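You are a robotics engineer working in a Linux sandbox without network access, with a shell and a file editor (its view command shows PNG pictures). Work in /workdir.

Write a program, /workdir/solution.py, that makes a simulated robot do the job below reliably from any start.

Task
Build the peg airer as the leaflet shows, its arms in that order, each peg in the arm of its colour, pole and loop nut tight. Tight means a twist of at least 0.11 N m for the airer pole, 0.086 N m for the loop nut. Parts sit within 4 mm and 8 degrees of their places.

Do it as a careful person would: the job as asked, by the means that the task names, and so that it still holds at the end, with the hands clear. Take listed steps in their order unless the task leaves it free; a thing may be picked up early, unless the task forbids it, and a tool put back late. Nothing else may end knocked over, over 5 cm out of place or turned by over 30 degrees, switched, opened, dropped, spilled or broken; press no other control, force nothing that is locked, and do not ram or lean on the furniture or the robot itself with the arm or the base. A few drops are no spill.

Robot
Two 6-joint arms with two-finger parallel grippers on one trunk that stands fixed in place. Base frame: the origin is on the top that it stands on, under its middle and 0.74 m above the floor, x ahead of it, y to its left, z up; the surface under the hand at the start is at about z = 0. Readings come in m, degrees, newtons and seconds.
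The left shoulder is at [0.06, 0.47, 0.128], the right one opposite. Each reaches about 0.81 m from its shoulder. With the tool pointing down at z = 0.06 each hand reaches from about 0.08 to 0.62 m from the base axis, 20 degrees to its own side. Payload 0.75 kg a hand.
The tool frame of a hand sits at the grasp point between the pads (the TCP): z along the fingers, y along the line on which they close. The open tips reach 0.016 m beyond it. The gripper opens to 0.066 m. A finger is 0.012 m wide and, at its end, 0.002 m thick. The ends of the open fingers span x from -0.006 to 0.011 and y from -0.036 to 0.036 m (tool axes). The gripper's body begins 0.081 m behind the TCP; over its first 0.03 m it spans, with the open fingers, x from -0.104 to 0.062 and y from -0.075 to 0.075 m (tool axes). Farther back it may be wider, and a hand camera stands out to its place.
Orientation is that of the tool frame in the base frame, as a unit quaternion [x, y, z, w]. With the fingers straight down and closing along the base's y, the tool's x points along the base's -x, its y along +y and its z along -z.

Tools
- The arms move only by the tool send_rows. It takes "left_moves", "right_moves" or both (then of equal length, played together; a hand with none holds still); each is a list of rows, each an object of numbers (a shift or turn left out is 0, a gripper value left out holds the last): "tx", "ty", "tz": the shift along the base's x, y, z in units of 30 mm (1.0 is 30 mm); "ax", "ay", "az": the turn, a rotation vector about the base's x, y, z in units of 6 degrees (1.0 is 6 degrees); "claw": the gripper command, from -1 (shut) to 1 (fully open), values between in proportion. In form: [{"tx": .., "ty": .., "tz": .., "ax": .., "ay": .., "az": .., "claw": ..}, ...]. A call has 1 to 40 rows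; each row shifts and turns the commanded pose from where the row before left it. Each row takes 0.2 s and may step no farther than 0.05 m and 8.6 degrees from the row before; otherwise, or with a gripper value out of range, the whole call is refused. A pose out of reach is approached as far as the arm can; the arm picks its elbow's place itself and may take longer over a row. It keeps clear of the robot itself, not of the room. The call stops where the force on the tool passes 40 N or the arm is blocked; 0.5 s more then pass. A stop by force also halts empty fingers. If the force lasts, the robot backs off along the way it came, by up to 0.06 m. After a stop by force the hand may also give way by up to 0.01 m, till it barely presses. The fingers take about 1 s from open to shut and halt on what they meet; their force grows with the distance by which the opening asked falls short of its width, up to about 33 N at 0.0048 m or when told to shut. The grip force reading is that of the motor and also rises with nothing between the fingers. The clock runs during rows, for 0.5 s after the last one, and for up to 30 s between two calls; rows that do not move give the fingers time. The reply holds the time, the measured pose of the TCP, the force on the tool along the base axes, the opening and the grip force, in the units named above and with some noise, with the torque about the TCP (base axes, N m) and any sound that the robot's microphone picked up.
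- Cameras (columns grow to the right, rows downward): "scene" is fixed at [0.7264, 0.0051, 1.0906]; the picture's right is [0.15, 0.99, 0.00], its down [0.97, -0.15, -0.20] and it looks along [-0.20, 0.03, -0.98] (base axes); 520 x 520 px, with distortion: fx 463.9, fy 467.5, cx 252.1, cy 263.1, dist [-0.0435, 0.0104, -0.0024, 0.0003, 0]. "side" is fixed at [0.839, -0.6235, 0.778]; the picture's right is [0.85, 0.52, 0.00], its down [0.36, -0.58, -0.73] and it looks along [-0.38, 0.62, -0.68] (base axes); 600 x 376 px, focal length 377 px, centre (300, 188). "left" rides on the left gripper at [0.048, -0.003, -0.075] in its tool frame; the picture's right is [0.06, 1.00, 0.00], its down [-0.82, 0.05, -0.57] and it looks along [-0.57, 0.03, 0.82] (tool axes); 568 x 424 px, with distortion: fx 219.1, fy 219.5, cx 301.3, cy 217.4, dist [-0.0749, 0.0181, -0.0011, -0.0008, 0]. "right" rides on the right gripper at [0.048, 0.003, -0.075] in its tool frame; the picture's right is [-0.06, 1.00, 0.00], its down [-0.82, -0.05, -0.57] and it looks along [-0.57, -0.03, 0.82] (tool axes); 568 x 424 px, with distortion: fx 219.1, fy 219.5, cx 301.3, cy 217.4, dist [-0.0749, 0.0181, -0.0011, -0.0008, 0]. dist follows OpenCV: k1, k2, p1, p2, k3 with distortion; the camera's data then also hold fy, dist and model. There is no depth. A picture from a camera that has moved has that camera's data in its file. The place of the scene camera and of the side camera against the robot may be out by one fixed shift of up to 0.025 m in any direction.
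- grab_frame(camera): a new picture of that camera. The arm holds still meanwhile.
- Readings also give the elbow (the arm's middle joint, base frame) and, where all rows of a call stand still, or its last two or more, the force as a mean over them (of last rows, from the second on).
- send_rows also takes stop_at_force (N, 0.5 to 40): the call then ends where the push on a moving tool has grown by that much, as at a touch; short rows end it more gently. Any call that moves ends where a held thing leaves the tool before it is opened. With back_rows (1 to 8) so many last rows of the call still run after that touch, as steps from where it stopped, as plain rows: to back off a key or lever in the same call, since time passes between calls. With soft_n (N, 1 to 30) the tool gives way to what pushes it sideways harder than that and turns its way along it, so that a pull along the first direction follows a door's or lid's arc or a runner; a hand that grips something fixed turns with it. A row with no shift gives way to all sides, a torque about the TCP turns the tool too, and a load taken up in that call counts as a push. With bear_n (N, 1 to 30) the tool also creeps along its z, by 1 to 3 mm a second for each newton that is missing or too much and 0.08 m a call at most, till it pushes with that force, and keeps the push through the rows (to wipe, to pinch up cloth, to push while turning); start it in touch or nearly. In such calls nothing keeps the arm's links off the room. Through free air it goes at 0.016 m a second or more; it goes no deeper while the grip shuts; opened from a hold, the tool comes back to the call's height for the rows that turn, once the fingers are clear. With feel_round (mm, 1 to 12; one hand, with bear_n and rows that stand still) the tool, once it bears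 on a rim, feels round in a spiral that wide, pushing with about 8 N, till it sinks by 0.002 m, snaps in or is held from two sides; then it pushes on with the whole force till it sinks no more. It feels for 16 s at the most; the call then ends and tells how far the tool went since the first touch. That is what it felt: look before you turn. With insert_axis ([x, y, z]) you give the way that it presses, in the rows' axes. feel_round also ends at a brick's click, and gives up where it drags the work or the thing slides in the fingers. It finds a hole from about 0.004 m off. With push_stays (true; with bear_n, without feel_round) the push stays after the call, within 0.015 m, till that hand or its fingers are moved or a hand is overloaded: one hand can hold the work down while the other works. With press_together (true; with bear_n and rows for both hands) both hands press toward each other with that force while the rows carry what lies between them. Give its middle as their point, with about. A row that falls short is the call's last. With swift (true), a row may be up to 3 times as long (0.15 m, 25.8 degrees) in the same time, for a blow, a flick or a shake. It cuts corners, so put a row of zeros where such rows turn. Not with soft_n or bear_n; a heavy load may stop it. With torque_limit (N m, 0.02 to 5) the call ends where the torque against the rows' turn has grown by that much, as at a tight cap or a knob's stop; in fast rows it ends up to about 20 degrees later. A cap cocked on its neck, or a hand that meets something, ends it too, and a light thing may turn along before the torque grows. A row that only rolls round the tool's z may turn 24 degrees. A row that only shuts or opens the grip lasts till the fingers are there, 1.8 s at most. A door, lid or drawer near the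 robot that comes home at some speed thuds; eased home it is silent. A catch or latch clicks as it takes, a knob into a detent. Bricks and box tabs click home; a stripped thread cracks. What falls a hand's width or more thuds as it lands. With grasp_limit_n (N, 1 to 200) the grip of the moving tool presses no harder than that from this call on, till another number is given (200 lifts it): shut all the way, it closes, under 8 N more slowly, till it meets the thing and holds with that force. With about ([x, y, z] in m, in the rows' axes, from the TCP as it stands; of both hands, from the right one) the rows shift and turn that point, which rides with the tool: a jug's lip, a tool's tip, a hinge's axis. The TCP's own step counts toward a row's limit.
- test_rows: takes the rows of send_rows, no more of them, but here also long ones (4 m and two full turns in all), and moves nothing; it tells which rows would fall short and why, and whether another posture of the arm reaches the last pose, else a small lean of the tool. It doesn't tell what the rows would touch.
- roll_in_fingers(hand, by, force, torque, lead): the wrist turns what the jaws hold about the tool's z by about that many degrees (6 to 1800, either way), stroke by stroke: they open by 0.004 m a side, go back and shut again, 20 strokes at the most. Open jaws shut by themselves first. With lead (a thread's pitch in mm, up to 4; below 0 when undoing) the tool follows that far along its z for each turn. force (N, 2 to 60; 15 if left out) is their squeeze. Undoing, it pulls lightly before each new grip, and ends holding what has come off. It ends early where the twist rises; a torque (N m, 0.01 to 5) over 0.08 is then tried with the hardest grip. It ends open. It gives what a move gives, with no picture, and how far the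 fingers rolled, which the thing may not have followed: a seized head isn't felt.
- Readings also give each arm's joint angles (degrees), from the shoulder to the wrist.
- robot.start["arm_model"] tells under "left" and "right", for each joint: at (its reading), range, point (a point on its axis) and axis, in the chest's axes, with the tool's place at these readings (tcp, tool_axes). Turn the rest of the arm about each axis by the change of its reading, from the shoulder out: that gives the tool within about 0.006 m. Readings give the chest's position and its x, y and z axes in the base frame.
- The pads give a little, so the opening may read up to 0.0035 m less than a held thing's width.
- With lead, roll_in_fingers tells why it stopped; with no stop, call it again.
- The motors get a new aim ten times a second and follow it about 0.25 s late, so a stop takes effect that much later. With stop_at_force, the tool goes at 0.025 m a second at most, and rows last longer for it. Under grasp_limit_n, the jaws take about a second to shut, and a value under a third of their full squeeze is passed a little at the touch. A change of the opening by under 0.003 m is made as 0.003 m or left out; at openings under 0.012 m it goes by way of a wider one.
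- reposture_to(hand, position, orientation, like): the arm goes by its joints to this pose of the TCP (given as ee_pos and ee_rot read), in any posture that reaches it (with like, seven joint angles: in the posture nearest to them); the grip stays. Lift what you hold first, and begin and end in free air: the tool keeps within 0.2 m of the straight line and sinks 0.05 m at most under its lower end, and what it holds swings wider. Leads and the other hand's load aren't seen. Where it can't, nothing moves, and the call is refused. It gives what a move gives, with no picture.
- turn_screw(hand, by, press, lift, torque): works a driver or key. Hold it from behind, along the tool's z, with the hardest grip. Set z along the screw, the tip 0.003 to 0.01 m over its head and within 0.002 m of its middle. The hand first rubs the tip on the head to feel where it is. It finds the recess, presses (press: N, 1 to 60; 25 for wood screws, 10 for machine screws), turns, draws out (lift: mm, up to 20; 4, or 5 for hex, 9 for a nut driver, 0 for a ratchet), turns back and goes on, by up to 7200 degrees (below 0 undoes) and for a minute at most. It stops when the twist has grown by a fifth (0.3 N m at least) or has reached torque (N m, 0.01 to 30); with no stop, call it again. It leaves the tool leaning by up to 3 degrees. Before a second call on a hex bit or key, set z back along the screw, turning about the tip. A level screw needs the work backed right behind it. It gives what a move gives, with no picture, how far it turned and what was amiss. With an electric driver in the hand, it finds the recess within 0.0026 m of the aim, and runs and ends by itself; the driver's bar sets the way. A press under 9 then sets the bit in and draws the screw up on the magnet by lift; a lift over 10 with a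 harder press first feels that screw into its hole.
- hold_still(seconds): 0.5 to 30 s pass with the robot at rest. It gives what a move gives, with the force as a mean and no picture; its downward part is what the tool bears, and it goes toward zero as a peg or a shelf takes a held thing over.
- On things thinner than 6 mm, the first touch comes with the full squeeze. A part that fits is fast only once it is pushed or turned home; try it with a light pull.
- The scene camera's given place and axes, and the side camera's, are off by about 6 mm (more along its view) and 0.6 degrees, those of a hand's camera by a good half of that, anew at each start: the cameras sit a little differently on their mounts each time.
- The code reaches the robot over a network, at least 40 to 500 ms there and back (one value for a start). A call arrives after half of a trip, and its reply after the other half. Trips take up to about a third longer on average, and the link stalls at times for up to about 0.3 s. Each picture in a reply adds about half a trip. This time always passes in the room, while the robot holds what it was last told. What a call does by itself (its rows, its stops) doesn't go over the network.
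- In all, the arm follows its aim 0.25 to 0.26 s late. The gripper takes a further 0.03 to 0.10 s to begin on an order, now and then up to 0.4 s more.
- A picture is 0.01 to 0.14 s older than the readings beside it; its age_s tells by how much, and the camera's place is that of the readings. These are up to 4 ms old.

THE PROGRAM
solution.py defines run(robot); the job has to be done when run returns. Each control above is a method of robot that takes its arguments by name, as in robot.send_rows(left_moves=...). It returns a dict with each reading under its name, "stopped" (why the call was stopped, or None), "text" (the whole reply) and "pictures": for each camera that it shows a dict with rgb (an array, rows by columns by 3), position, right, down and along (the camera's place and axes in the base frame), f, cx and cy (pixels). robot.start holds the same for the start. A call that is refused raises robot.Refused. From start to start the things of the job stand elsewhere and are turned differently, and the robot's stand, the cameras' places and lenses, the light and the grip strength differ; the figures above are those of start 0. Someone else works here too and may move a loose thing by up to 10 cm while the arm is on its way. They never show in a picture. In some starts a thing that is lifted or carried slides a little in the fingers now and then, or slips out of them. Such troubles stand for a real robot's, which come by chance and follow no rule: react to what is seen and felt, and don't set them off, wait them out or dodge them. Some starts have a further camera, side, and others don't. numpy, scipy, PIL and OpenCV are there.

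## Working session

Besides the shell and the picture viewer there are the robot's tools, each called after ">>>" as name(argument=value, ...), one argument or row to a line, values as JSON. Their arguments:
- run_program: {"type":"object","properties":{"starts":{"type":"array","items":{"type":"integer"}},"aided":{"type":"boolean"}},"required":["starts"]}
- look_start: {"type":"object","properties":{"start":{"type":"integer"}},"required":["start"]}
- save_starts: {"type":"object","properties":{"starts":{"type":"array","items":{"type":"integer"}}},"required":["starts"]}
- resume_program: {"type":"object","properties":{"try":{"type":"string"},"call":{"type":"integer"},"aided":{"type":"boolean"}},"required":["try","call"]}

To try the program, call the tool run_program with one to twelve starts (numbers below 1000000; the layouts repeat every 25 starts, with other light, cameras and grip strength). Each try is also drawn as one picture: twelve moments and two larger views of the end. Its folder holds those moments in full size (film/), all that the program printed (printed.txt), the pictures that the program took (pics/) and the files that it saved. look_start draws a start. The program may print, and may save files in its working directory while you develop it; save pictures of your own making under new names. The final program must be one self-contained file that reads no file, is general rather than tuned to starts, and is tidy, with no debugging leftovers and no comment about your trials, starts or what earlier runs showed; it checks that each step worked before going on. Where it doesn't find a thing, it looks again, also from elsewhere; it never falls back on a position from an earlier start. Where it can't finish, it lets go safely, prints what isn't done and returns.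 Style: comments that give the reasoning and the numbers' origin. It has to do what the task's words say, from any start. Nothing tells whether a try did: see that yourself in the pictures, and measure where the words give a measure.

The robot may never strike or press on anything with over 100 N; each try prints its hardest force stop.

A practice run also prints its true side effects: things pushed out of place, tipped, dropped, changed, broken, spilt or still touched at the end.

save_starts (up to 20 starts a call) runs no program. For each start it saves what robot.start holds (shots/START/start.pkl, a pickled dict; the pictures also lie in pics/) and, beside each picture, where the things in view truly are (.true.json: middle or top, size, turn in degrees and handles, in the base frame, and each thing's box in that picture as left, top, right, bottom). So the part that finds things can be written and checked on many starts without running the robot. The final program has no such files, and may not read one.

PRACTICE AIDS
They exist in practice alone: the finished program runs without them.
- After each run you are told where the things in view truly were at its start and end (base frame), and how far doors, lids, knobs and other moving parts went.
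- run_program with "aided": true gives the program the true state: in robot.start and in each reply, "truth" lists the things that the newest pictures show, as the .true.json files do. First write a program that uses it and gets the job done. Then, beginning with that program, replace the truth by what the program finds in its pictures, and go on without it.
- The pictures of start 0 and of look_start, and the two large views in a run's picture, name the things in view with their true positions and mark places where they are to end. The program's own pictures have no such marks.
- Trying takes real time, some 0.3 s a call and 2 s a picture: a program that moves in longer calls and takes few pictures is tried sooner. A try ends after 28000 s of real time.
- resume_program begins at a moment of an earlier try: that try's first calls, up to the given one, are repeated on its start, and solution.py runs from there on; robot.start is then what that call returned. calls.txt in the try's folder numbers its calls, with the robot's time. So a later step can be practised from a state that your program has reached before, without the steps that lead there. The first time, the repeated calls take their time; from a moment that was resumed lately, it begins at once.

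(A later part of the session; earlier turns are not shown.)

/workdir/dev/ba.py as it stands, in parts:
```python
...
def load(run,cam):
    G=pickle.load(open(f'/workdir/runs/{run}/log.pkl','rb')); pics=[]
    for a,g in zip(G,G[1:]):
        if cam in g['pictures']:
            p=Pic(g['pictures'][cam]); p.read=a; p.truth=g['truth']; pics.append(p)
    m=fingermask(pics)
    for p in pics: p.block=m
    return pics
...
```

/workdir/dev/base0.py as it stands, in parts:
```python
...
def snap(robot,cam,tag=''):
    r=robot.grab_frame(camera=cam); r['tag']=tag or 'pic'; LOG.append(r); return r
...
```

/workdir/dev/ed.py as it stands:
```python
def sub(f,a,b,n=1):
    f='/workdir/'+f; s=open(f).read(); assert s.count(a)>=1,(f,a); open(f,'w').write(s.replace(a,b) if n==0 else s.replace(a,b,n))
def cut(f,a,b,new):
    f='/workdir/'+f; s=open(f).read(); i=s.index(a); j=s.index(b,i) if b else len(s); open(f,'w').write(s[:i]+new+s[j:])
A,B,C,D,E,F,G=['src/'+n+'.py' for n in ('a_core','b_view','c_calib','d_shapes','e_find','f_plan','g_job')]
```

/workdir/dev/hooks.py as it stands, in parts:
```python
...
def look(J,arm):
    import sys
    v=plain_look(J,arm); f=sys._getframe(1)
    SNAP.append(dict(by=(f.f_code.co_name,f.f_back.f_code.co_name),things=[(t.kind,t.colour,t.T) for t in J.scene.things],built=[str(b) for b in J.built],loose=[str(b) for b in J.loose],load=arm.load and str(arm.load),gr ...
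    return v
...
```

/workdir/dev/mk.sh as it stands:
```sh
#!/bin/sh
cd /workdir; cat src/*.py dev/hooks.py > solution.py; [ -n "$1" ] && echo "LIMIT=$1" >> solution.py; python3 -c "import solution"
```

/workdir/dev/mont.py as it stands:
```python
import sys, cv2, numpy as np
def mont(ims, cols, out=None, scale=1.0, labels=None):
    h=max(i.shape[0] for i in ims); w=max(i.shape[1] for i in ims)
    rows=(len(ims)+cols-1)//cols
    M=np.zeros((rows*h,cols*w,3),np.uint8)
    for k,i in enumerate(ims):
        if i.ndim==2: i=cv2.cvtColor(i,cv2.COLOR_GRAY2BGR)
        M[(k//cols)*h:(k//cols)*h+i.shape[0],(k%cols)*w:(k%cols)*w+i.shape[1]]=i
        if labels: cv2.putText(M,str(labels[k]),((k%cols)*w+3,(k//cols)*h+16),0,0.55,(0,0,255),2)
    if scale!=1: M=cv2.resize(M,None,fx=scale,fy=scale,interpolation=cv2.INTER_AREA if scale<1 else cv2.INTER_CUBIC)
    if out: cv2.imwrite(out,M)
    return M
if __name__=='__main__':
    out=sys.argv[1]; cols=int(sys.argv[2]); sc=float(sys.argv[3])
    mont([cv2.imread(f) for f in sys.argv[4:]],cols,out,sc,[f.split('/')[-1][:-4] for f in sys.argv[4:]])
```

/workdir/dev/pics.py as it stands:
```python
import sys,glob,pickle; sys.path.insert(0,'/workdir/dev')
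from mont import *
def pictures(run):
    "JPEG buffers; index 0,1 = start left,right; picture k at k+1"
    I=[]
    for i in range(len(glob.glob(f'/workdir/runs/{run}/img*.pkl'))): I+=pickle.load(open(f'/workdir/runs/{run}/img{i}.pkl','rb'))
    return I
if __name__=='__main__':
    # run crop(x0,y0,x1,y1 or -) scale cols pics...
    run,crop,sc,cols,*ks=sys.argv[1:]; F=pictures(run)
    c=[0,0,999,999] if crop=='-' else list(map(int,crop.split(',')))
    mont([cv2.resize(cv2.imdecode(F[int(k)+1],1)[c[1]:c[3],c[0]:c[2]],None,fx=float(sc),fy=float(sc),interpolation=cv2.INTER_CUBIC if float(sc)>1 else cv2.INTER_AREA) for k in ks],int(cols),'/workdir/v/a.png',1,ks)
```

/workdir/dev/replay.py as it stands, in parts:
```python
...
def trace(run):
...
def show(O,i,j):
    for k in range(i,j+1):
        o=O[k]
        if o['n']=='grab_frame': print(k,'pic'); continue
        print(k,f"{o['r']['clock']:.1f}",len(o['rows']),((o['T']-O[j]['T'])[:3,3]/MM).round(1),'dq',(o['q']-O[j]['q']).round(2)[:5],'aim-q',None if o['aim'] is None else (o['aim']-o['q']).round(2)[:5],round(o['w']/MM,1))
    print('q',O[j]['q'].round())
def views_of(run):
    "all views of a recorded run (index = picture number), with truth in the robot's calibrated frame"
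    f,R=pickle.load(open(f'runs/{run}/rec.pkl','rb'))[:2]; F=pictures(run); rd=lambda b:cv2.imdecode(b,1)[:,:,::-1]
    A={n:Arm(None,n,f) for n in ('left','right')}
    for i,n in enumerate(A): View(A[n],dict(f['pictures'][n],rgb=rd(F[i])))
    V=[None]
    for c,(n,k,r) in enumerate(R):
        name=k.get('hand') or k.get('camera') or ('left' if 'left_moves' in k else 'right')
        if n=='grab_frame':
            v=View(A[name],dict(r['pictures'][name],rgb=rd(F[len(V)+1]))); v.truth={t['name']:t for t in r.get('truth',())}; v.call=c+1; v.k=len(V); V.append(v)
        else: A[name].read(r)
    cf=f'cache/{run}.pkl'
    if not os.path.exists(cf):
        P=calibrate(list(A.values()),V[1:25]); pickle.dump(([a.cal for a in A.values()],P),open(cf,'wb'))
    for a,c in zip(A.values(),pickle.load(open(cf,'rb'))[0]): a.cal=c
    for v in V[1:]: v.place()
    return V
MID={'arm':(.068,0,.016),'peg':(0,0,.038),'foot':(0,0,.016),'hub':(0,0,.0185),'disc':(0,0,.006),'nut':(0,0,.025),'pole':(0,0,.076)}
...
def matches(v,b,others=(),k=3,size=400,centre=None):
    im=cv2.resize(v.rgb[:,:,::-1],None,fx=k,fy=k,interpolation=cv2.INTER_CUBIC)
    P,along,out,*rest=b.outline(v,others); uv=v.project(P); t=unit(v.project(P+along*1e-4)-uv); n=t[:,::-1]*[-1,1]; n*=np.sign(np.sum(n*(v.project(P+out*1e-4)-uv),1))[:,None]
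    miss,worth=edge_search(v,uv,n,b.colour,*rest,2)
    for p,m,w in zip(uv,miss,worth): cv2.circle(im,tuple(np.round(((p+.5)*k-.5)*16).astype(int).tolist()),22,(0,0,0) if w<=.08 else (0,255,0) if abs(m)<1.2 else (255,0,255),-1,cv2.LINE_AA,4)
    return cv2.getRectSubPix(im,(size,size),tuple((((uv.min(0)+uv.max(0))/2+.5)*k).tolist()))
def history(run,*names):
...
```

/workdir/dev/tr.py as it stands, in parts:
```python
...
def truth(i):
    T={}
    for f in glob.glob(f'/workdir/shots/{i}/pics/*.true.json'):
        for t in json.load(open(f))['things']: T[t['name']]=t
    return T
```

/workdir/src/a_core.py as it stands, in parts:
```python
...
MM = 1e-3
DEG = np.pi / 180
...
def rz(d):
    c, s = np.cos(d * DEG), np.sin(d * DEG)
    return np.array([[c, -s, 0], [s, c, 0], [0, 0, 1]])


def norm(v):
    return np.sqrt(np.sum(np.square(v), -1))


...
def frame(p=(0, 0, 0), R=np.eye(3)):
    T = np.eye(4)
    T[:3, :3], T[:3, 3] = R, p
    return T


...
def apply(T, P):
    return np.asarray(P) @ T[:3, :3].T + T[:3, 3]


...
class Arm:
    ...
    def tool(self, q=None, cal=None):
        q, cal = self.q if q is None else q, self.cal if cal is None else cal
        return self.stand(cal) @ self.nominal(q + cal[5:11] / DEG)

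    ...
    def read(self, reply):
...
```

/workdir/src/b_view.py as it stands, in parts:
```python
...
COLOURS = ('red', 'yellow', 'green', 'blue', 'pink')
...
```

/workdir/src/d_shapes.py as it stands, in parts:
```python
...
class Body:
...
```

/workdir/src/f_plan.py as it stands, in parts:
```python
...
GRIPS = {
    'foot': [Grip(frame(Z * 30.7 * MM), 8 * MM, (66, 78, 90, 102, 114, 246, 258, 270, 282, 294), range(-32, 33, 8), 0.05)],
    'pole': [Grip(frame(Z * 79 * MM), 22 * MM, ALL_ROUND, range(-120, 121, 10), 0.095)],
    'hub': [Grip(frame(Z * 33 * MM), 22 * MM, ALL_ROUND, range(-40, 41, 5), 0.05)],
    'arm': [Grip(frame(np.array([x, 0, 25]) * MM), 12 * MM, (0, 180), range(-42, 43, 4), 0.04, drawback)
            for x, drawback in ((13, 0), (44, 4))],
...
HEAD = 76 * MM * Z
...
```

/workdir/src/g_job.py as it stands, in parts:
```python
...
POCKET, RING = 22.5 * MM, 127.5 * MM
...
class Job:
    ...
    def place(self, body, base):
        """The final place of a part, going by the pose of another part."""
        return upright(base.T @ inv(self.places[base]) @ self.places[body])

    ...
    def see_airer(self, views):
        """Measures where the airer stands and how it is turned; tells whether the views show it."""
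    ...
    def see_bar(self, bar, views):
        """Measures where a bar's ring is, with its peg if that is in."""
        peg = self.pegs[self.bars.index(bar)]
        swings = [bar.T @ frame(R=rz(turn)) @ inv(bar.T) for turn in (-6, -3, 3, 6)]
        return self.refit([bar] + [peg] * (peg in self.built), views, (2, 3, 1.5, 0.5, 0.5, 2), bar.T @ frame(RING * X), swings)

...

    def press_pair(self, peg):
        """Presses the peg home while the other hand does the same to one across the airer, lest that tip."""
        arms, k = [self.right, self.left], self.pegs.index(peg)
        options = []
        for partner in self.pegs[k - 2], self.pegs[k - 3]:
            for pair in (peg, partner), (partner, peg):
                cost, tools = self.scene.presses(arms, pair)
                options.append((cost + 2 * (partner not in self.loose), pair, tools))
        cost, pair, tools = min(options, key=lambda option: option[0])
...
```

```bash
cd /workdir && grep -n -E "TROUBLE|SEARCH|STOP|via |direct .* peg|grip red peg|press " runs/038_start127/log.txt | cut -c1-220; python3 - <<'E'
exec(open('/workdir/dev/replay.py').read())
history('038_start127','red swivel')
E
```

```text
6:108 c52 p24 via green peg [405. 319.3 9.5] 1.0 8.47 0 0.03 0 False
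19:181 c80 p28 via yellow peg [298.9 267.3 8. ] 0.09 6.0 72 0.03 0 False
34:291 c126 p34 SEARCH slate foot | err [0.0, -0.1, 0.0] tilt 0/0
269:1143 c674 p93 direct red peg 8.62 72 (0.008, False) 0 False
272:1160 c681 p94 grip red peg 24.4
280:1200 c711 p97 TROUBLE the red peg has swung in the fingers
282:1205 c713 p97 TROUBLE the red peg cannot be placed as it is held
284:1227 c723 p98 TROUBLE the red peg left the fingers
286:1231 c726 p98 SEARCH red peg | err [-0.5, -0.3, 0.8] tilt 83/83
287:1271 c737 p102 direct red peg 11.77 72 (0.008, False) 0 False
290:1282 c742 p103 grip red peg 24.8
304:1315 c762 p107 direct yellow peg 6.07 72 (0.008, False) 0 False
325:1380 c799 p112 direct green peg 4.45 8 (0.008, False) 1 False
327:1390 c801 p113 SEARCH green peg | err [-0.7, -1.3, -6.2] tilt 0/0
328:1412 c809 p117 direct green peg 3.59 24 (0.008, False) 1 False
330:1440 c822 p118 TROUBLE the left hand is held up
332:1445 c825 p118 direct green peg 4.15 24 (0.008, False) 1 False
334:1467 c839 p119 TROUBLE the left hand is held up
336:1472 c842 p119 direct green peg 4.46 -16 (0.008, False) 0 False
338:1495 c852 p120 STOP stopped in row 2 (left hand): the force on the tool passed its limit at 40 N (the readings are from after the stop); the commanded pose is now the measured one 
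339:1496 c853 p120 TROUBLE the left arm was stopped
341:1501 c856 p120 direct green peg 4.8 0 (0.008, False) 1 False
343:1515 c859 p121 direct green peg 4.08 40 (0.008, False) 1 False
345:1526 c861 p122 direct green peg 4.58 0 (0.008, False) 1 False
347:1537 c863 p123 direct green peg 4.09 40 (0.008, False) 1 False
349:1548 c865 p124 direct green peg 4.55 0 (0.008, False) 1 False
351:1559 c867 p125 direct green peg 4.1 40 (0.008, False) 1 False
353:1570 c869 p126 direct green peg 4.59 0 (0.008, False) 1 False
355:1581 c871 p127 direct green peg 4.08 40 (0.008, False) 1 False
357:1592 c873 p128 TROUBLE the green peg cannot be picked up
359:1592 c873 p128 SEARCH green peg | err [-0.8, -1.4, -5.9] tilt 0/0
360:1624 c882 p132 direct green peg 4.28 0 (0.008, False) 1 False
382:1673 c911 p137 direct blue peg 3.44 40 (0.008, False) 1 False
399:1727 c946 p142 direct pink peg 4.17 48 (0.008, False) 1 False
401:1741 c950 p144 SEARCH pink peg | err [-0.1, 0.2, -1.0] tilt 84/84
402:1764 c958 p148 via pink peg [520. 302.3 12. ] 0.09 7.61 -80 0.03 0 False
408:1829 c981 p150 direct pink peg 5.16 48 (0.008, False) 1 False
424:1884 c1012 p155 SEARCH red arm
427:1900 c1020 p159 SEARCH red peg
429:1922 c1029 p163 press red peg green peg [1.7 2.3 1.6 5.5] [45, 25]
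433:1936 c1032 p164 TROUBLE the green peg is not where it was
434:1936 c1032 p164 SEARCH slate foot | err [-2.2, -3.2, 0.0] tilt 0/0
447:1952 c1040 p168 press red peg green peg [1.7 2. 1.6 3.9] [45, 25]
479:2027 c1091 p182 press pink peg yellow peg [inf 1.2 inf 1.2] [25, 25]
515:2103 c1144 p198 press red peg blue peg [4.4 inf 2.1 1.7] [45, 25]
524:2137 c1162 p200 TROUBLE the red peg is not where it was
525:2142 c1165 p200 SEARCH slate foot | err [-1.7, -3.0, 0.0] tilt 0/0
538:2163 c1175 p204 press blue peg red peg [4.6 inf 2.1 2.2] [25, 45]
542:2175 c1177 p205 TROUBLE the red peg is not where it was
543:2175 c1177 p205 SEARCH slate foot | err [-1.8, -3.0, 0.0] tilt 0/0
556:2191 c1185 p209 press red peg blue peg [4.6 inf 3.3 2.2] [45, 25]
p None 1 c 6 red swivel peg [0.374, 0.303, 0.016] -103.0 96
p 94 95 c 685 red swivel peg [0.538, -0.021, 0.204] 0.0 42
p 95 96 c 688 red swivel peg [0.537, -0.024, 0.147] 0.0 42
p 96 97 c 711 red swivel peg [0.538, -0.027, 0.146] 3.0 56
p 97 98 c 715 red swivel peg [0.559, 0.333, 0.042] 79.0 7
p 98 99 c 729 red swivel peg [0.528, 0.352, 0.014] 56.0 83
p 103 104 c 747 red swivel peg [0.536, 0.0, 0.194] 152.0 3
p 104 105 c 749 red swivel peg [0.536, -0.001, 0.146] 152.0 2
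p 105 106 c 757 red swivel peg [0.533, 0.001, 0.133] 152.0 4
p 172 173 c 1070 red swivel peg [0.532, -0.005, 0.129] 148.0 6
p 174 175 c 1074 red swivel peg [0.527, -0.014, 0.126] 143.0 15
p 176 177 c 1078 red swivel peg [0.525, -0.017, 0.125] 141.0 15
p 183 184 c 1105 red swivel peg [0.528, -0.012, 0.126] 144.0 13
p 211 212 c 1208 red swivel peg [0.527, -0.015, 0.125] 142.0 13
p 219 220 c 1228 red swivel peg [0.528, -0.016, 0.126] 142.0 12
p 222 223 c 1246 red swivel peg [0.528, -0.019, 0.125] 141.0 12
```

```bash
cd /workdir && sed -n '269,303p;325,346p' runs/038_start127/log.txt | cut -c1-200; sed -n '420,478p' runs/038_start127/log.txt | grep -v bear | cut -c1-170
```

```text
1143 c674 p93 direct red peg 8.62 72 (0.008, False) 0 False
1153 c676 p94 refit red peg 0.63  63 [-2.3 -0. 0. 0. 0.1 0.8] | err [-1.6, 0.0, -1.9] tilt 92/95
1159 c680 p94 settle 2 [ 0.72 0.37 -0.45]
1160 c681 p94 grip red peg 24.4
1172 c685 p95 refit red peg 0.27 [-5, -15, -14, -13, -2, -1, -9, -10, -14, -13] 40 [ -0.2 0.1 0.1 0. -24.7 -0.1] | err [-3.2, 20.6, -3.1] tilt 1/42
1172 c685 p95 refit red arm 0.0 [-1, -2, -2, -2, -2] 0 [ 0. 0. 0. 0. 0. -0.] | err [0.7, 0.1, -0.1] tilt 0/0
1176 c688 p96 refit red peg 0.24 [-6, -10, -11, -8, -3, -3, -6, -10, -10, -8] 32 [ -0.2 0.2 0.1 -0.1 -24.4 0.1] | err [-2.8, 21.6, -3.6] tilt 0/42
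1176 c688 p96 refit red arm 0.61 [21, 0, 17, 12, -3] 46 [ 0.85 0.28 0.14 0.05 -0.05 0.32] | err [1.5, -0.3, 0.0] tilt 0/0
1176 c688 p96 settle 0 [-0.8 -0.4 2.1]
1200 c709 p96 seat 21 [4.5, 2.8, 2.5, 2.5, 2.3, 1.3, 1.2, 1.5, 0.3, -0.3, -1.5] [-0.9, 1.3, -1.5, 0.0] floor -3.5
1200 c711 p97 refit red peg 0.39 [-2, -7, -11, -9, -5, -6, -10, -5, -3, 2] 28 [ 3.6 0.1 3.1 -0. 34.4 -0. ] | err [-6.5, 42.1, -9.6] tilt 35/56
1200 c711 p97 TROUBLE the red peg has swung in the fingers
1205 c713 p97 mount red peg
1205 c713 p97 TROUBLE the red peg cannot be placed as it is held
1217 c715 p98 refit red peg 0.3 [4, 0, -14, -13, -12, -9, -5, -5, -5, 4] 39 [-0.19 0.02 0.27 -0.01 -0.35 -0.04] | err [-33.9, 1.7, 25.5] tilt 83/7
1227 c723 p98 TROUBLE the red peg left the fingers
1231 c726 p98 mount red peg
1231 c726 p98 SEARCH red peg | err [-0.5, -0.3, 0.8] tilt 83/83
1271 c737 p102 direct red peg 11.77 72 (0.008, False) 0 False
1277 c739 p103 refit red peg 0.66  74 [-0.1 0.2 -0. -0.2 -0.2 -1.4] | err [-1.0, -0.8, 0.9] tilt 83/83
1281 c741 p103 settle 0 [-0.3 0.5 1.5]
1282 c742 p103 grip red peg 24.8
1297 c747 p104 refit red peg 0.46 [12, 5, -9, -10, -16, -7, 4, -1, -3, -6] 41 [ 1.7 0.2 0.2 -0.1 -0.1 0.3] | err [1.1, -1.9, -0.9] tilt 1/3
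1297 c747 p104 refit red arm 0.0 [-1, -2, -2, -2, -2] 0 [ 0. 0. 0. -0. 0. 0.] | err [0.5, -0.3, 0.0] tilt 0/0
1300 c749 p105 refit red peg 0.44 [9, 7, -6, -9, -2, 2, 3, 1, -2, -6] 31 [ 1.1 -0. 0.8 -0. -1.6 0. ] | err [0.6, -3.4, -0.7] tilt 1/2
1300 c749 p105 refit red arm 0.59 [21, 10, 15, 15, 1] 49 [ 0.47 -0.53 -0.02 0.02 -0.2 -0.33] | err [0.8, -0.6, -0.2] tilt 0/0
1304 c751 p105 settle 1 [ 1. 0.4 -2.5]
1308 c755 p105 seat 4 [-3.2, -3.5] [-1.5, -0.1, -3.5, 0.0] floor -3.5
1308 c757 p106 refit red peg 0.55 [11, 6, -5, -4, -6, -4, 0, 3, -2, -9] 28 [ 1.5 0.2 0.4 -0.1 -0.7 0.3] | err [1.2, -2.3, 0.1] tilt 2/4
1308 c757 p106 refit red arm 0.85  50 [ 0.7 -0. 0.4 0. 0. 1.2] | err [1.1, -3.1, 0.2] tilt 0/0
1308 c757 p106 height [-1.5 1. 11.2] True
1315 c762 p107 votes 0 2.0 2.0
1315 c762 p107 refit airer 0.8  30 [-0. -0.92 0. 0. 0. -0.69] | err [0.1, -2.3, -0.1] tilt 0/0
1315 c762 p107 refit pink arm 0.8 [21, 16, 16] 30 [ 0.07 0.14 -0.41 -0.21 0.57 -0.07] | err [0.3, -2.1, -0.2] tilt 1/0
1315 c762 p107 mount yellow peg
1380 c799 p112 direct green peg 4.45 8 (0.008, False) 1 False
1390 c801 p113 refit green peg 0.0  33 [0. 0. 0. 0. 0. 0.] | err [-36.2, 74.4, -0.5] tilt 0/0
1390 c801 p113 SEARCH green peg | err [-0.7, -1.3, -6.2] tilt 0/0
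1412 c809 p117 direct green peg 3.59 24 (0.008, False) 1 False
1425 c811 p118 refit green peg 0.66  45 [ 2.8 1.8 0.1 -0. -0. 0. ] | err [2.1, 0.6, -6.2] tilt 0/0
1440 c822 p118 TROUBLE the left hand is held up
1445 c825 p118 mount green peg
1445 c825 p118 direct green peg 4.15 24 (0.008, False) 1 False
1453 c828 p119 refit green peg 0.59  54 [ 1.8 1.5 0. 0. -0. 0. ] | err [2.0, -1.0, -6.1] tilt 0/0
1467 c839 p119 TROUBLE the left hand is held up
1472 c842 p119 mount green peg
1472 c842 p119 direct green peg 4.46 -16 (0.008, False) 0 False
1485 c845 p120 refit green peg 0.66  36 [-1.3 3.6 -0. -0. 0. 0. ] | err [-2.4, -0.4, -6.1] tilt 0/0
1495 c852 p120 STOP stopped in row 2 (left hand): the force on the tool passed its limit at 40 N (the readings are from after the stop); the commanded pose is now the measured one 
1496 c853 p120 TROUBLE the left arm was stopped
1501 c856 p120 mount green peg
1501 c856 p120 direct green peg 4.8 0 (0.008, False) 1 False
1515 c859 p121 refit green peg 0.77  48 [ 6.6 -0.6 0. -0. -0. 0. ] | err [1.2, -0.0, -6.1] tilt 0/0
1515 c859 p121 direct green peg 4.08 40 (0.008, False) 1 False
1526 c861 p122 refit green peg 0.55  44 [-4.4 -2.9 0.1 -0. 0. -0. ] | err [-3.1, -2.9, -6.0] tilt 0/0
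1526 c861 p122 direct green peg 4.58 0 (0.008, False) 1 False
1537 c863 p123 refit green peg 0.8  45 [ 4.3 3. 0. 0. -0. 0. ] | err [1.2, 0.1, -6.0] tilt 0/0
1875 c1007 p154 height [ 0.7 -1. 11.2] True
1884 c1012 p155 votes -6 4.0 2.0
1884 c1012 p155 refit airer 0.06  30 [-0.4 -0.4 0. 0. 0. -1.7] | err [-9.9, -0.2, -0.1] tilt 0/0
1884 c1012 p155 refit red arm 0.13 [-6, -10, -5] 29 [ 0.7 1.2 0.8 -0.5 -0.6 5.9] | err [-3.4, -12.3, -0.1] tilt 0/0
1884 c1012 p155 SEARCH red arm
1900 c1020 p159 refit red arm 0.74  217 [ 0.8 1.3 -0.9 -1.9 0.5 8.1] | err [1.5, -1.8, -0.6] tilt 2/0 | err [1.5, -1.8, -0.6] tilt 2/0
1900 c1020 p159 refit red peg 0.02 [-11, -18, -19] 53 [ 0.09 0.05 0.83 -0.07 0.14 -0. ] | err [-5.4, -20.2, -0.6] tilt 0/4
1900 c1020 p159 SEARCH red peg
1922 c1029 p163 refit red peg 0.35  135 [ 2.7 10.2 3.9 -4.3 2.4 0.2] | err [-1.1, -7.1, 3.2] tilt 5/4 | err [-1.1, -7.1, 3.2] tilt 5/4
1922 c1029 p163 press red peg green peg [1.7 2.3 1.6 5.5] [45, 25]
1936 c1032 p164 votes 8 37.0 17.05
1936 c1032 p164 refit airer 0.78  345 [-1. 1.4 0. 0. 0. -1.2] | err [-0.2, -0.3, -0.1] tilt 0/0
1936 c1032 p164 refit green arm 0.53 [39, 6, 23, 27, 0] 111 [ 1.2 -0.4 -0.4 0.1 -0. -0.3] | err [-0.5, -3.3, -0.9] tilt 0/5
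1936 c1032 p164 TROUBLE the green peg is not where it was
1936 c1032 p164 SEARCH slate foot | err [-2.2, -3.2, 0.0] tilt 0/0
1952 c1040 p168 votes -22 137.72 1.0
1952 c1040 p168 refit airer 0.8  1237 [ 1.9 2.4 0. 0. 0. -0.5] | err [-0.3, -1.0, 0.0] tilt 0/0
1952 c1040 p168 refit red arm 0.91  187 [-0.2 -0.7 0.2 -1.4 0.6 1.2] | err [0.8, -1.2, 0.2] tilt 2/0
1952 c1040 p168 refit yellow arm 0.83  205 [ 0.22 0.05 0.01 -0.97 -0.9 -0.61] | err [0.8, 0.0, -0.2] tilt 1/0
1952 c1040 p168 refit green arm 0.82  173 [-0.6 -0.1 0.5 -1.2 1.1 0.4] | err [-0.5, 0.3, -0.1] tilt 2/0
1952 c1040 p168 refit blue arm 0.84  231 [-0.06 -0.73 0.09 -0.78 -0.44 -0.2 ] | err [-0.6, -1.3, -0.2] tilt 1/0
1952 c1040 p168 refit pink arm 0.89  139 [-0.38 -0.14 -0.59 -0.28 -0.92 0.35] | err [-0.5, -1.1, -0.3] tilt 1/0
1952 c1040 p168 refit red peg 0.78 [56, 12, 48] 91 [ 0.3 2.5 -1.4 -0.6 1.5 -0.1] | err [1.3, -2.2, -1.9] tilt 2/4
1952 c1040 p168 refit yellow peg 0.62 [30, 17, -4] 68 [ 1.5 -0.4 -0.7 -1.9 1.9 0.1] | err [-0.3, 0.8, -0.2] tilt 3/6
1952 c1040 p168 refit green peg 0.58 [39, 22, 34] 98 [ 0.7 0.9 -1. -1.4 1.9 -0. ] | err [1.0, -3.3, -1.5] tilt 2/5
1952 c1040 p168 refit blue peg 0.86  183 [-0.7 2.4 -1.2 -0.6 1.7 0. ] | err [-1.3, -1.9, -1.7] tilt 2/2
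1952 c1040 p168 refit pink peg 0.86  74 [-0.8 0.3 -0.2 -1.1 0.5 -0. ] | err [0.1, -1.8, -0.8] tilt 1/2
1952 c1040 p168 press red peg green peg [1.7 2. 1.6 3.9] [45, 25]
1964 c1042 p169 votes 0 37.18 37.18
1964 c1042 p169 refit airer 0.79  356 [-0.39 0.64 0. 0. 0. -0.05] | err [-0.8, -0.3, 0.0] tilt 0/0
1964 c1042 p169 refit green arm 0.7 [59, 35, 38, 39, 36] 113 [ 0.74 -0.23 -0.44 0.13 -0.05 -0.29] | err [1.9, -1.2, -0.9] tilt 0/5
1969 c1044 p169 settle 0 [0.25 0.31 0.9 ]
1973 c1049 p169 seat 5 [-825.2, -829.0, -829.7] [0.5, -0.1, -829.7, 0.0] floor -829.94
1980 c1052 p170 votes 2 16.0 15.0
1980 c1052 p170 refit airer 0.6  98 [ 1. 0.4 0. 0. 0. -1.7] | err [0.7, 0.0, 0.0] tilt 0/0
1980 c1052 p170 refit red arm 0.5 [30, -16, 15, 21, 23] 96 [ 0.5 1.6 -1. 0.1 0. 0.8] | err [3.8, 2.8, -2.5] tilt 0/4
1991 c1060 p170 settle 6 [ 1.2 1. -2.8]
1993 c1062 p170 seat 2 [-826.4] [1.1, 1.0, -827.2, 0.0] floor -830.51
1998 c1065 p170 proud [12.8 10.8] [11.2 9.8]
1998 c1067 p172 true (0.132, 3) (0.132, 0) (0.131, 3) (0.131, 1) 0
2003 c1069 p172 proud [11.2 9.8] [7.2 5.7]
2003 c1071 p174 true (0.129, 6) (0.131, 0) (0.127, 3) (0.131, 0) 0
2008 c1073 p174 proud [7.2 5.7] [1.3 0.1]
2008 c1075 p176 true (0.126, 15) (0.132, 0) (0.122, 5) (0.131, 1) 0
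2013 c1077 p176 proud [1.3 0.1] [-3.3 -1. ]
2013 c1079 p178 true (0.125, 15) (0.131, 1) (0.121, 1) (0.131, 1) 0
2018 c1081 p178 proud [-3.3 -1. ] [-4. -1.2]
2018 c1083 p180 true (0.124, 15) (0.131, 1) (0.12, 1) (0.131, 1) 0
2027 c1091 p182 true (0.126, 13) (0.132, 0) (0.122, 0) (0.132, 0) 0
```

```bash
cd /workdir && python3 dev/pics.py 038_start127 - 0.6 4 94 95 96 97 104 105 113 118 120 164 174 200
```

```text
(no output)
```

View /workdir/v/a.png

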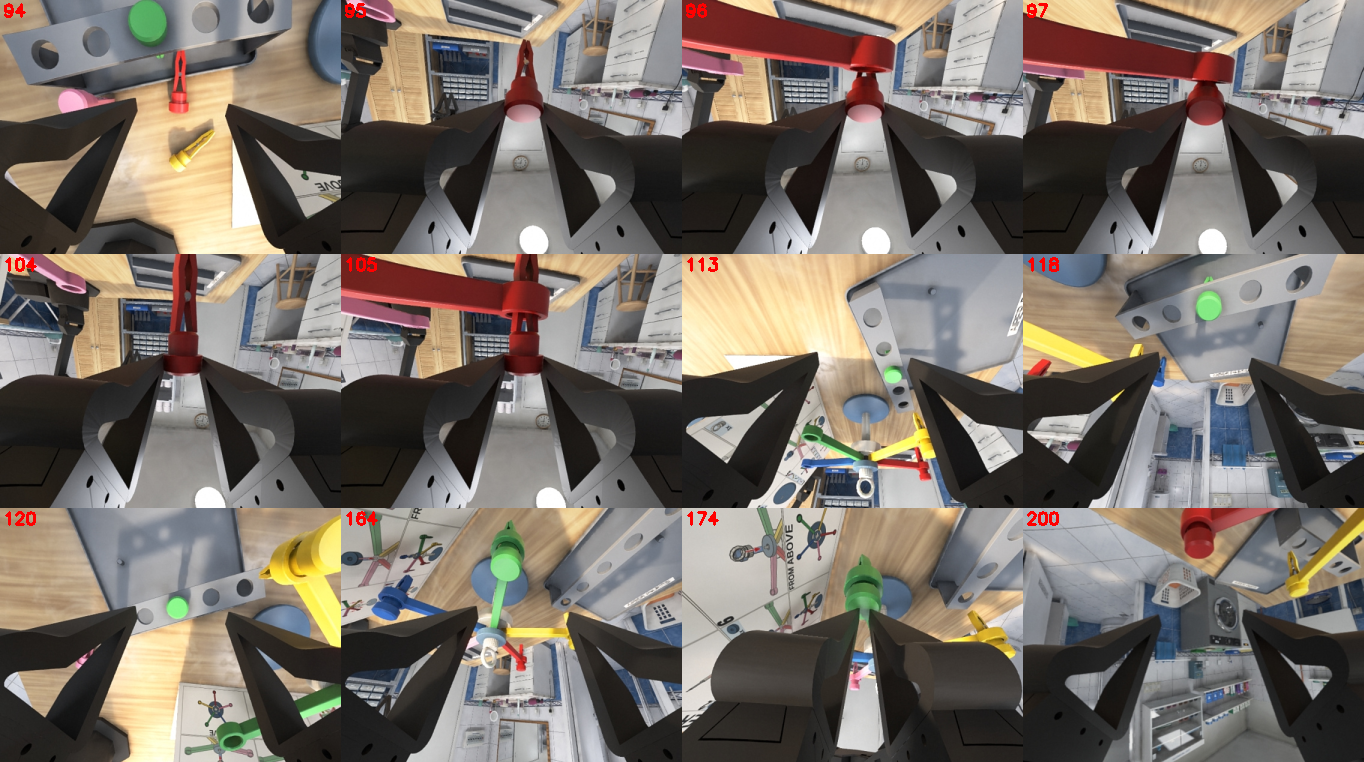

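```bash
cd /workdir && python3 - <<'E'
exec(open('/workdir/dev/replay.py').read())
history('038_start127','parts tray','green swivel','pink swivel','airer foot')
O=trace('038_start127')
show(O,712,726)
E
```

```text
p None 1 c 6 airer foot [0.467, 0.001, 0.016] 108.0 0
p None 1 c 6 green swivel peg [0.46, 0.188, 0.038] 4.0 0
p None 1 c 6 pink swivel peg [0.367, 0.398, 0.038] -115.0 0
p None 7 c 18 airer parts tray [0.51, 0.32, 0.037] 90.0 0
p 25 26 c 62 green swivel peg [0.409, 0.317, 0.134] -93.0 0
p 26 27 c 65 green swivel peg [0.408, 0.321, 0.073] -93.0 1
p 27 28 c 77 green swivel peg [0.406, 0.321, 0.053] -93.0 3
p 28 29 c 83 green swivel peg [0.41, 0.32, 0.048] -92.0 0
p 28 29 c 83 airer parts tray [0.514, 0.32, 0.037] 90.0 0
p 32 33 c 122 airer foot [0.382, 0.058, 0.016] 106.0 0
p 33 34 c 126 airer foot [0.393, 0.002, 0.016] 106.0 0
p 39 40 c 155 airer foot [0.394, 0.053, 0.016] 101.0 0
p 94 95 c 685 green swivel peg [0.446, 0.236, 0.048] -82.0 0
p 94 95 c 685 pink swivel peg [0.351, 0.423, 0.01] 55.0 84
p 94 96 c 688 airer parts tray [0.543, 0.271, 0.037] 109.0 0
p 98 99 c 729 green swivel peg [0.444, 0.245, 0.048] -81.0 0
p 98 99 c 729 airer parts tray [0.54, 0.28, 0.037] 110.0 0
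p 118 119 c 828 green swivel peg [0.446, 0.248, 0.048] -81.0 0
p 119 120 c 845 green swivel peg [0.449, 0.251, 0.048] -81.0 0
p 119 120 c 845 airer parts tray [0.547, 0.285, 0.037] 109.0 0
p 120 121 c 859 green swivel peg [0.452, 0.25, 0.048] -81.0 0
p 120 121 c 859 airer parts tray [0.55, 0.285, 0.037] 109.0 0
p 133 134 c 891 green swivel peg [0.316, 0.18, 0.213] -104.0 0
p 134 135 c 894 green swivel peg [0.315, 0.183, 0.148] -104.0 1
p 135 136 c 906 green swivel peg [0.314, 0.184, 0.132] -104.0 5
p 149 150 c 972 pink swivel peg [0.519, 0.342, 0.049] -6.0 87
p 150 151 c 984 pink swivel peg [0.526, 0.34, 0.014] -3.0 83
p 151 152 c 993 pink swivel peg [0.382, -0.099, 0.2] -170.0 2
p 152 153 c 996 pink swivel peg [0.382, -0.098, 0.147] -170.0 3
p 153 154 c 1007 pink swivel peg [0.382, -0.097, 0.132] -170.0 1
p 172 173 c 1070 green swivel peg [0.315, 0.18, 0.127] -103.0 3
p 174 175 c 1074 green swivel peg [0.315, 0.179, 0.122] -103.0 5
p 188 189 c 1123 pink swivel peg [0.384, -0.095, 0.13] -170.0 4
p 190 191 c 1127 pink swivel peg [0.386, -0.094, 0.124] -171.0 10
p 222 223 c 1246 green swivel peg [0.323, 0.184, 0.122] -105.0 0
p 222 223 c 1246 pink swivel peg [0.378, -0.095, 0.122] -173.0 1
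712 1202.5 2 [  -2.3 -334.   135.9] dq [-15.14  15.47 -28.03 -86.88   3.39] aim-q [-0.04 -2.64  0.09 -1.27 -0.32] 24.4
713 1205.0 9 [  -4.6 -332.8  211.4] dq [-14.92  12.14 -36.7  -76.91   7.29] aim-q [-0.09 -2.81 -0.04 -1.13 -0.51] 24.4
714 1217.0 27 [17.1 -7.6 41.7] dq [-0.28 -2.94 -2.64  0.02 -0.14] aim-q [-0.05  1.7   0.59  0.6  -0.2 ] 24.4
715 pic
716 1219.7 7 [22.1 -5.3 11.8] dq [-0.21  0.23 -1.4   1.83 -4.52] aim-q [-0.16  2.23  1.59  0.76 -0.31] 18.9
717 1220.8 2 [17.9 -6.5  5.4] dq [-0.42  0.24 -0.07  1.83 -5.7 ] aim-q [ 0.11  2.23  1.56  0.92 -0.42] 17.8
718 1222.0 2 [17.3 -6.7  2.2] dq [-0.42  0.32  0.57  1.82 -6.72] aim-q [ 0.26  2.56  1.55  1.   -0.44] 17.0
719 1222.9 1 [16.5 -6.6  0.4] dq [-0.41  0.34  0.97  1.82 -7.22] aim-q [ 0.38  2.75  1.28  0.92 -0.01] 16.6
720 1223.8 1 [14.3 -6.5 -6. ] dq [-0.39  0.9   1.18  1.41 -7.22] aim-q [ 0.45  2.45  1.07  1.27 -0.02] 16.6
721 1224.9 1 [13.5 -6.4 -9.1] dq [-0.4   1.25  1.16  1.42 -7.13] aim-q [ 0.55  2.5   0.88  1.19 -0.03] 14.8
722 1225.8 1 [13.5 -5.9 -9.8] dq [-0.38  1.33  1.17  1.55 -7.13] aim-q [0.61 2.83 0.64 1.01 0.05] 14.4
723 1226.7 1 [ 12.   -3.6 -18.1] dq [-0.22  2.24  1.19  1.73 -7.02] aim-q [0.47 2.31 0.45 0.8  0.02] 12.9
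724 1227.9 1 [ 11.7  -2.8 -21. ] dq [-0.06  2.6   1.1   1.34 -6.91] aim-q [ 0.31  1.95  0.54  1.19 -0.1 ] 23.7
725 1229.0 2 [ 11.3  -1.8 -20.8] dq [ 0.04  2.54  1.11  1.3  -6.7 ] aim-q [ 0.21 -0.59  0.54  1.22 -0.3 ] 24.1
726 1230.9 6 [0. 0. 0.] dq [0. 0. 0. 0. 0.] aim-q [-0.31 -2.04 -0.73  0.59 -0.36] 24.8
q [-16.  24.  95.   5.  44. -17.]
```

```bash
cd /workdir && sed -n '456,478p;486,514p;560,600p' runs/038_start127/log.txt | grep -E "bear|true|settle|arm " | cut -d' ' -f4- | cut -c1-150; for r in runs/03[5-7]*; do echo $r; grep -E "press |true" $r/log.txt | cut -d' ' -f4- | awk '/press/{if(p)print p" => "l; p=$2" "$4" "$(NF-1)$NF} /true/{l=$0} END{if(p)print p" => "l}'; done
```

```text
settle 6 [ 1.2 1. -2.8]
bear right 4 [-0.1 -0.3 -1.6] [-7.0, -6.4, 3.6]
bear left 4 [-0.89 -0.42 -0.95] [0.0, -0.1, 10.9]
true (0.132, 3) (0.132, 0) (0.131, 3) (0.131, 1) 0
bear right 8 [-0.1 -0.8 -5.6] [-1.8, -3.2, 7.2]
bear left 8 [-1.5 0.8 -5.1] [-2.1, 1.3, 10.4]
true (0.129, 6) (0.131, 0) (0.127, 3) (0.131, 0) 0
bear right 12 [ -0.5 1.1 -11.4] [5.1, 4.8, 14.2]
bear left 12 [ -1.7 1.2 -10.7] [-1.4, 1.5, 13.1]
true (0.126, 15) (0.132, 0) (0.122, 5) (0.131, 1) 0
bear right 16 [ -0.2 0.3 -16. ] [-3.3, -3.0, 15.7]
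bear left 16 [ -1.8 0.1 -11.8] [-5.6, 6.0, 19.1]
true (0.125, 15) (0.131, 1) (0.121, 1) (0.131, 1) 0
bear right 20 [ 0.1 0.4 -16.8] [1.7, 1.0, 25.1]
bear left 20 [ -1.3 0.3 -12. ] [-10.4, 7.6, 22.6]
true (0.124, 15) (0.131, 1) (0.12, 1) (0.131, 1) 0
true (0.126, 13) (0.132, 0) (0.122, 0) (0.132, 0) 0
refit pink arm 0.56 [37, -1, 20, 21, 10] 97 [-0.2 1.3 -0.1 0. -0.1 0.6] | err [-2.9, 0.6, -0.6] tilt 0/2
settle 1 [ 0.76 -0.14 -0.77]
bear right 4 [ 0. 0.08 -0.66] [-1.8, -1.9, 4.7]
bear left 4 [-0.76 -0.88 -0.97] [2.0, -0.5, 8.7]
true (0.132, 1) (0.132, 0) (0.131, 3) (0.132, 0) 0
bear right 8 [-0.2 -0.1 -1.7] [-3.6, -5.0, 5.8]
bear left 8 [-2.3 -0.9 -5.4] [1.5, -1.5, 11.3]
true (0.132, 1) (0.132, 0) (0.127, 5) (0.131, 0) 0
bear right 12 [-0.8 -0.5 -3.8] [1.4, 0.8, 14.6]
bear left 12 [ -1.2 -1. -11.5] [-9.1, 5.4, 8.8]
true (0.13, 4) (0.132, 0) (0.121, 1) (0.131, 1) 0
bear right 16 [ -0.7 -1.8 -11.3] [-1.4, -1.3, 13.8]
bear left 16 [ -0.9 -1.1 -12. ] [-3.5, 1.1, 20.1]
true (0.124, 10) (0.131, 0) (0.12, 1) (0.131, 1) 0
bear right 20 [ 0.2 -1. -12.7] [-1.3, -1.9, 22.2]
bear left 20 [ -0.6 -1.2 -12.1] [-7.9, 2.8, 20.4]
true (0.122, 6) (0.131, 1) (0.12, 1) (0.131, 1) 0
bear right 24 [ 0.2 0. -13.3] [-0.7, -0.9, 24.0]
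bear left 24 [ -0.6 -1. -12.3] [-0.7, -1.5, 27.9]
true (0.121, 2) (0.131, 1) (0.12, 1) (0.131, 1) 0
true (0.122, 1) (0.132, 0) (0.122, 0) (0.132, 0) 0
settle 0 [-0.28 0.72 0.93]
refit red arm 0.34 [16, -18, -3, -4, -19] 111 [ 0.08 -0.22 -0.46 0.03 0.03 -0.49] | err [8.0, 10.7, 6.0] tilt 0/12
settle 3 [ 0.6 -0.8 -1.6]
bear right 4 [ -1.5 1.9 -11.1] [-9.0, -6.6, -0.4]
bear left 4 [ 0.25 -0.78 -0.36] [-2.5, 2.6, 7.2]
true (0.125, 13) (0.132, 0) (0.131, 2) (0.131, 0) 0
bear right 8 [ -1.2 2.5 -15. ] [-2.2, -0.5, 9.6]
bear left 8 [ 0.6 0.9 -3.9] [1.2, -0.5, 10.4]
true (0.124, 13) (0.131, 1) (0.128, 1) (0.132, 0) 0
bear right 12 [ -1.6 2.4 -15.7] [-12.3, -8.2, 9.6]
bear left 12 [ 0.2 0.8 -10.7] [-0.1, 0.7, 12.8]
true (0.124, 13) (0.131, 1) (0.121, 0) (0.131, 0) 0
bear right 16 [ -1.8 2.2 -16.2] [-2.6, -0.1, 17.8]
bear left 16 [ 0.1 0.4 -11.2] [-0.3, 2.8, 20.0]
true (0.123, 12) (0.131, 1) (0.121, 1) (0.131, 1) 0
true (0.126, 12) (0.132, 0) (0.122, 0) (0.132, 0) 0
settle 3 [ 0.07 -0.59 -0.73]
refit red arm 0.82  50 [ 0.2 0.7 -0.4 -0.5 0.2 -2.1] | err [0.6, -0.5, -0.3] tilt 1/0
refit yellow arm 0.8 [38, 34, 31] 59 [ 0.4 -0.2 0. -0.7 -1.5 0.4] | err [-0.0, -0.1, 0.7] tilt 2/0
refit blue arm 0.84  27 [ 0.01 -0.03 -0.67 -0.59 -0.25 0.55] | err [-1.1, 0.3, -0.8] tilt 1/0
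refit pink arm 0.82 [16, 3, 16] 27 [ 0.4 -0. -1.6 0.2 -1.3 1.4] | err [0.6, -0.9, -2.1] tilt 1/0
runs/035_start126
runs/035_start128
runs/035_start133
blue red [35,45] => 
red green [55,25] => true (0.126, 13) (0.132, 0) (0.122, 0) (0.132, 0) 0
pink yellow [25,25] => true (0.122, 0) (0.132, 0) (0.122, 0) (0.132, 0) 0
blue yellow [35,25] => true (0.122, 0) (0.132, 0) (0.122, 0) (0.132, 0) 0
blue yellow [35,25] => true (0.122, 0) (0.132, 0) (0.122, 0) (0.132, 0) 0
runs/035_start145
red green [25,25] => 
red green [25,25] => true (0.122, 0) (0.132, 0) (0.122, 0) (0.132, 0) 0
pink yellow [25,45] => true (0.122, 0) (0.132, 0) (0.122, 0) (0.132, 0) 0
pink yellow [25,45] => true (0.122, 0) (0.132, 0) (0.122, 0) (0.132, 0) 0
pink yellow [25,45] => true (0.122, 0) (0.132, 0) (0.122, 0) (0.132, 0) 0
pink yellow [25,45] => true (0.122, 0) (0.132, 0) (0.122, 0) (0.132, 0) 0
pink yellow [25,45] => true (0.122, 0) (0.132, 0) (0.122, 0) (0.132, 0) 0
pink yellow [25,45] => true (0.122, 0) (0.132, 0) (0.122, 0) (0.132, 0) 0
runs/036_start101
runs/036_start102
runs/036_start103
runs/036_start104
runs/036_start105
runs/036_start106
runs/036_start107
runs/037_start127
runs/037_start134
runs/037_start138
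runs/037_start169
blue red [35,45] => true (0.125, 9) (0.132, 0) (0.122, 0) (0.132, 0) 0
pink yellow [25,25] => true (0.122, 0) (0.132, 0) (0.122, 0) (0.132, 0) 0
pink green [25,25] => true (0.122, 0) (0.132, 0) (0.122, 0) (0.132, 0) 0grep: runs/036_start101/log.txt: No such file or directory
grep: runs/036_start102/log.txt: No such file or directory
grep: runs/036_start103/log.txt: No such file or directory
grep: runs/036_start104/log.txt: No such file or directory
grep: runs/036_start105/log.txt: No such file or directory
grep: runs/036_start106/log.txt: No such file or directory
grep: runs/036_start107/log.txt: No such file or directory
```

```bash
cd /workdir && python3 - <<'E'
exec(open('/workdir/dev/replay.py').read())
O=trace('038_start138')
for k in range(423,429):
    o=O[k]; print(k,o['n'],len(o['rows']),(o['T'][:3,3]/MM).round(),o['q'].round(),round(o['w']/MM,1),o['r']['right_grasp_force'],o['r']['right_ft_force'])
print(O[427]['r']['text'][:300])
E
grep -h -E "left the|swung" runs/03*/log.txt | grep TROUBLE | cut -c1-100; grep -c "grip " runs/03*/log.txt | awk -F: '{s+=$2} END{print s}'; grep -l -E "left the fingers|left the tool" runs/03*/log.txt
```

```text
423 send_rows 2 [ 475. -361.   34.] [ 23.  27.  92. -18.  70. -61.] 28.0 0.1 [8.7, 3.0, -4.0]
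424 send_rows 1 [ 474. -361.   34.] [ 23.  27.  92. -18.  70. -61.] 10.8 33.0 [8.2, 3.8, 0.6]
425 send_rows 2 [ 474. -361.   37.] [ 23.  27.  92. -18.  71. -61.] 10.8 32.8 [4.6, 2.0, -5.2]
426 send_rows 6 [ 471. -362.   73.] [ 23.  24.  89. -18.  77. -63.] 10.8 33.2 [-1.5, -1.7, -7.5]
427 send_rows 40 [ 481. -276.  145.] [ 29.  19.  81. -10.  77. -16.] 0.0 25.7 [8.7, 3.9, 4.4]
428 reposture_to 0 [ 480. -276.  146.] [ 29.  19.  81. -10.  77. -16.] 0.0 25.8 [-9.0, -4.4, -4.8]
clock: 684.1
left_ee_pos: [0.3233, 0.4714, 0.2558]
left_ee_rot: [0.001, 0.996, 0.0, 0.089]
left_ft_force: [-0.8, 0.6, -2.5]
left_moment: [-0.06, -0.34, -0.01]
left_gripper_width: 0.066
left_grasp_force: 0.0
left_joint angles: [-0.4, -24.6, 0.0, 109.5, 0.1, 85.0, -0.5]
left_elbow: [-0.0109, 0.47, 0.4
488 c301 p40 TROUBLE the white hub left the fingers
178 c67 p25 TROUBLE the slate foot left the fingers
240 c101 p31 TROUBLE the slate foot left the fingers
294 c127 p37 TROUBLE the slate foot left the fingers
178 c73 p25 TROUBLE the slate foot left the fingers
310 c139 p35 TROUBLE the slate foot left the fingers
197 c92 p29 TROUBLE the slate foot left the fingers
200 c96 p29 TROUBLE the slate foot left the fingers
190 c80 p28 TROUBLE the red peg has swung in the fingers
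166 c83 p28 TROUBLE the pink peg has swung in the fingers
732 c479 p72 TROUBLE the pink arm has swung in the fingers
1200 c711 p97 TROUBLE the red peg has swung in the fingers
1227 c723 p98 TROUBLE the red peg left the fingers
685 c428 p69 TROUBLE the pink arm left the fingers
179 c76 p28 TROUBLE the yellow peg has swung in the fingers
193 c80 p29 TROUBLE the yellow peg has swung in the fingers
277 c121 p34 TROUBLE the green peg has swung in the fingers
292 c125 p35 TROUBLE the green peg has swung in the fingers
319 c142 p38 TROUBLE the green peg has swung in the fingers
334 c146 p39 TROUBLE the green peg has swung in the fingers
309
runs/030_start0/log.txt
runs/031_start107/log.txt
runs/031_start110/log.txt
runs/032_start131/log.txt
runs/033_start145/log.txt
runs/035_start145/log.txt
runs/038_start127/log.txt
runs/038_start138/log.txt
```

```bash
cd /workdir && cat >> dev/replay.py <<'E'
_RUNS={}
def job_at(run,k):
    "the Job as it was when picture k was taken, and that view"
    if run not in _RUNS: _RUNS.clear(); _RUNS[run]=views_of(run),pickle.load(open(f'runs/{run}/snap.pkl','rb')),pickle.load(open(f'runs/{run}/rec.pkl','rb'))[0]
    V,S,f=_RUNS[run]; s=S[k-1]; v=V[k]
    class R: start=f
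    J=Job(R); B={str(b):b for b in [J.foot,J.disc,J.hub,J.pole,J.nut,*J.trays,*J.bars,*J.pegs,Body('leaflet','paper')]}
    J.places.update({p:frame(R=rz(72*i))@frame([o,0,h]) for P,o,h in ((J.bars,POCKET,.116),(J.pegs,POCKET+RING,.0835)) for i,p in enumerate(P)})
    for kind,c,T in s['things']: b=B[f'{c} {kind}']; b.T=T; J.scene.things.append(b)
    J.built=[B[n] for n in s['built']]; J.loose={B[n] for n in s['loose']}; J.leaflet=B['paper leaflet']
    if 'places' in s: J.places={B[n]:T for n,T in s['places'].items()}
    J.arms=[J.left,J.right]=sorted({w.arm for w in V[1:25]},key=lambda a:a.name); a=v.arm; a.q=v.q; a.width=v.width; a.load=B.get(s['load']); a.gripped=a.held=s['gripped']
    if a.load: a.grip=GRIPS[a.load.kind][0]
    J.look=lambda arm:v; J.B=B; J.by=s['by']; J.G=s['G']; J.V=V
    return J,v
def truth_of(v,b): return next((t for n,t in v.truth.items() if n.endswith(b.kind) and (b.colour not in COLOURS or b.colour in n)),None)
def err(J,v,b):
    t=truth_of(v,b)
    return t and (((apply(J.G@b.T,MID[b.kind])-t['centre'])/MM).round(1).tolist(),round(np.arccos(min(b.T[2,2],1))/DEG),t['tilt'])
def snaps(run): return pickle.load(open(f'runs/{run}/snap.pkl','rb'))
spy=lambda *a:0
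E
python3 - <<'E'
exec(open('/workdir/dev/ed.py').read())
cut('dev/replay.py',"    cf=f'cache/{run}.pkl'\n","    for v in V[1:]: v.place()","    for a,c in zip(A.values(),pickle.load(open(f'runs/{run}/snap.pkl','rb'))[-1]['cal']): a.cal=c\n")
sub('dev/hooks.py',"gripped=arm.gripped,","gripped=arm.gripped,places={str(b):T for b,T in J.places.items()},")
E
cat > /tmp/t2.py <<'E'
exec(open('/workdir/dev/replay.py').read())
run='038_start127'; ims=[];L=[]
for k,s in enumerate(snaps(run),1):
    if s['by']==('hover','press_pair'):
        J,v=job_at(run,k); J.see_airer([v]); peg=min(J.pegs,key=lambda p:norm(apply(p.T,HEAD)-v.arm.tool()[:3,3])); bar=J.bars[J.pegs.index(peg)]
        J.see_bar(bar,[v]); print(k,peg,err(J,v,bar),err(J,v,peg))
        ims.append(matches(v,peg,J.scene.things,size=330,k=2.5)); L.append(k)
mont(ims,4,'v/a.png',1,L)
E
python3 /tmp/t2.py | grep -v -E "refit|votes"
```

```text
164 green peg ([-0.7, 1.7, -0.4], 0, 0) ([-0.6, -3.8, -0.9], 0, 5)
169 green peg ([-0.4, 1.2, -0.3], 0, 0) ([6.2, 0.6, -0.7], 0, 5)
170 red peg ([1.8, -0.2, -1.0], 0, 0) ([3.8, 2.8, -2.5], 0, 4)
171 red peg ([0.8, 1.6, -2.0], 0, 0) ([1.9, 1.2, -1.3], 0, 3)
172 green peg ([0.6, 1.0, 1.0], 0, 1) ([-5.0, -4.9, -9.5], 0, 3)
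173 red peg ([-1.1, -1.2, 0.8], 0, 0) ([-0.1, -0.9, 3.5], 0, 6)
174 green peg ([0.2, 0.6, 1.0], 0, 0) ([-5.2, -3.6, -5.5], 0, 3)
179 red peg ([-2.7, 0.8, 1.0], 0, 1) ([5.1, 6.7, 8.5], 0, 15)
184 pink peg ([0.4, -1.2, -0.5], 0, 0) ([-3.4, -0.1, -11.9], 0, 2)
185 pink peg ([0.5, -1.0, -0.5], 0, 0) ([-3.0, -0.0, -10.9], 0, 1)
```

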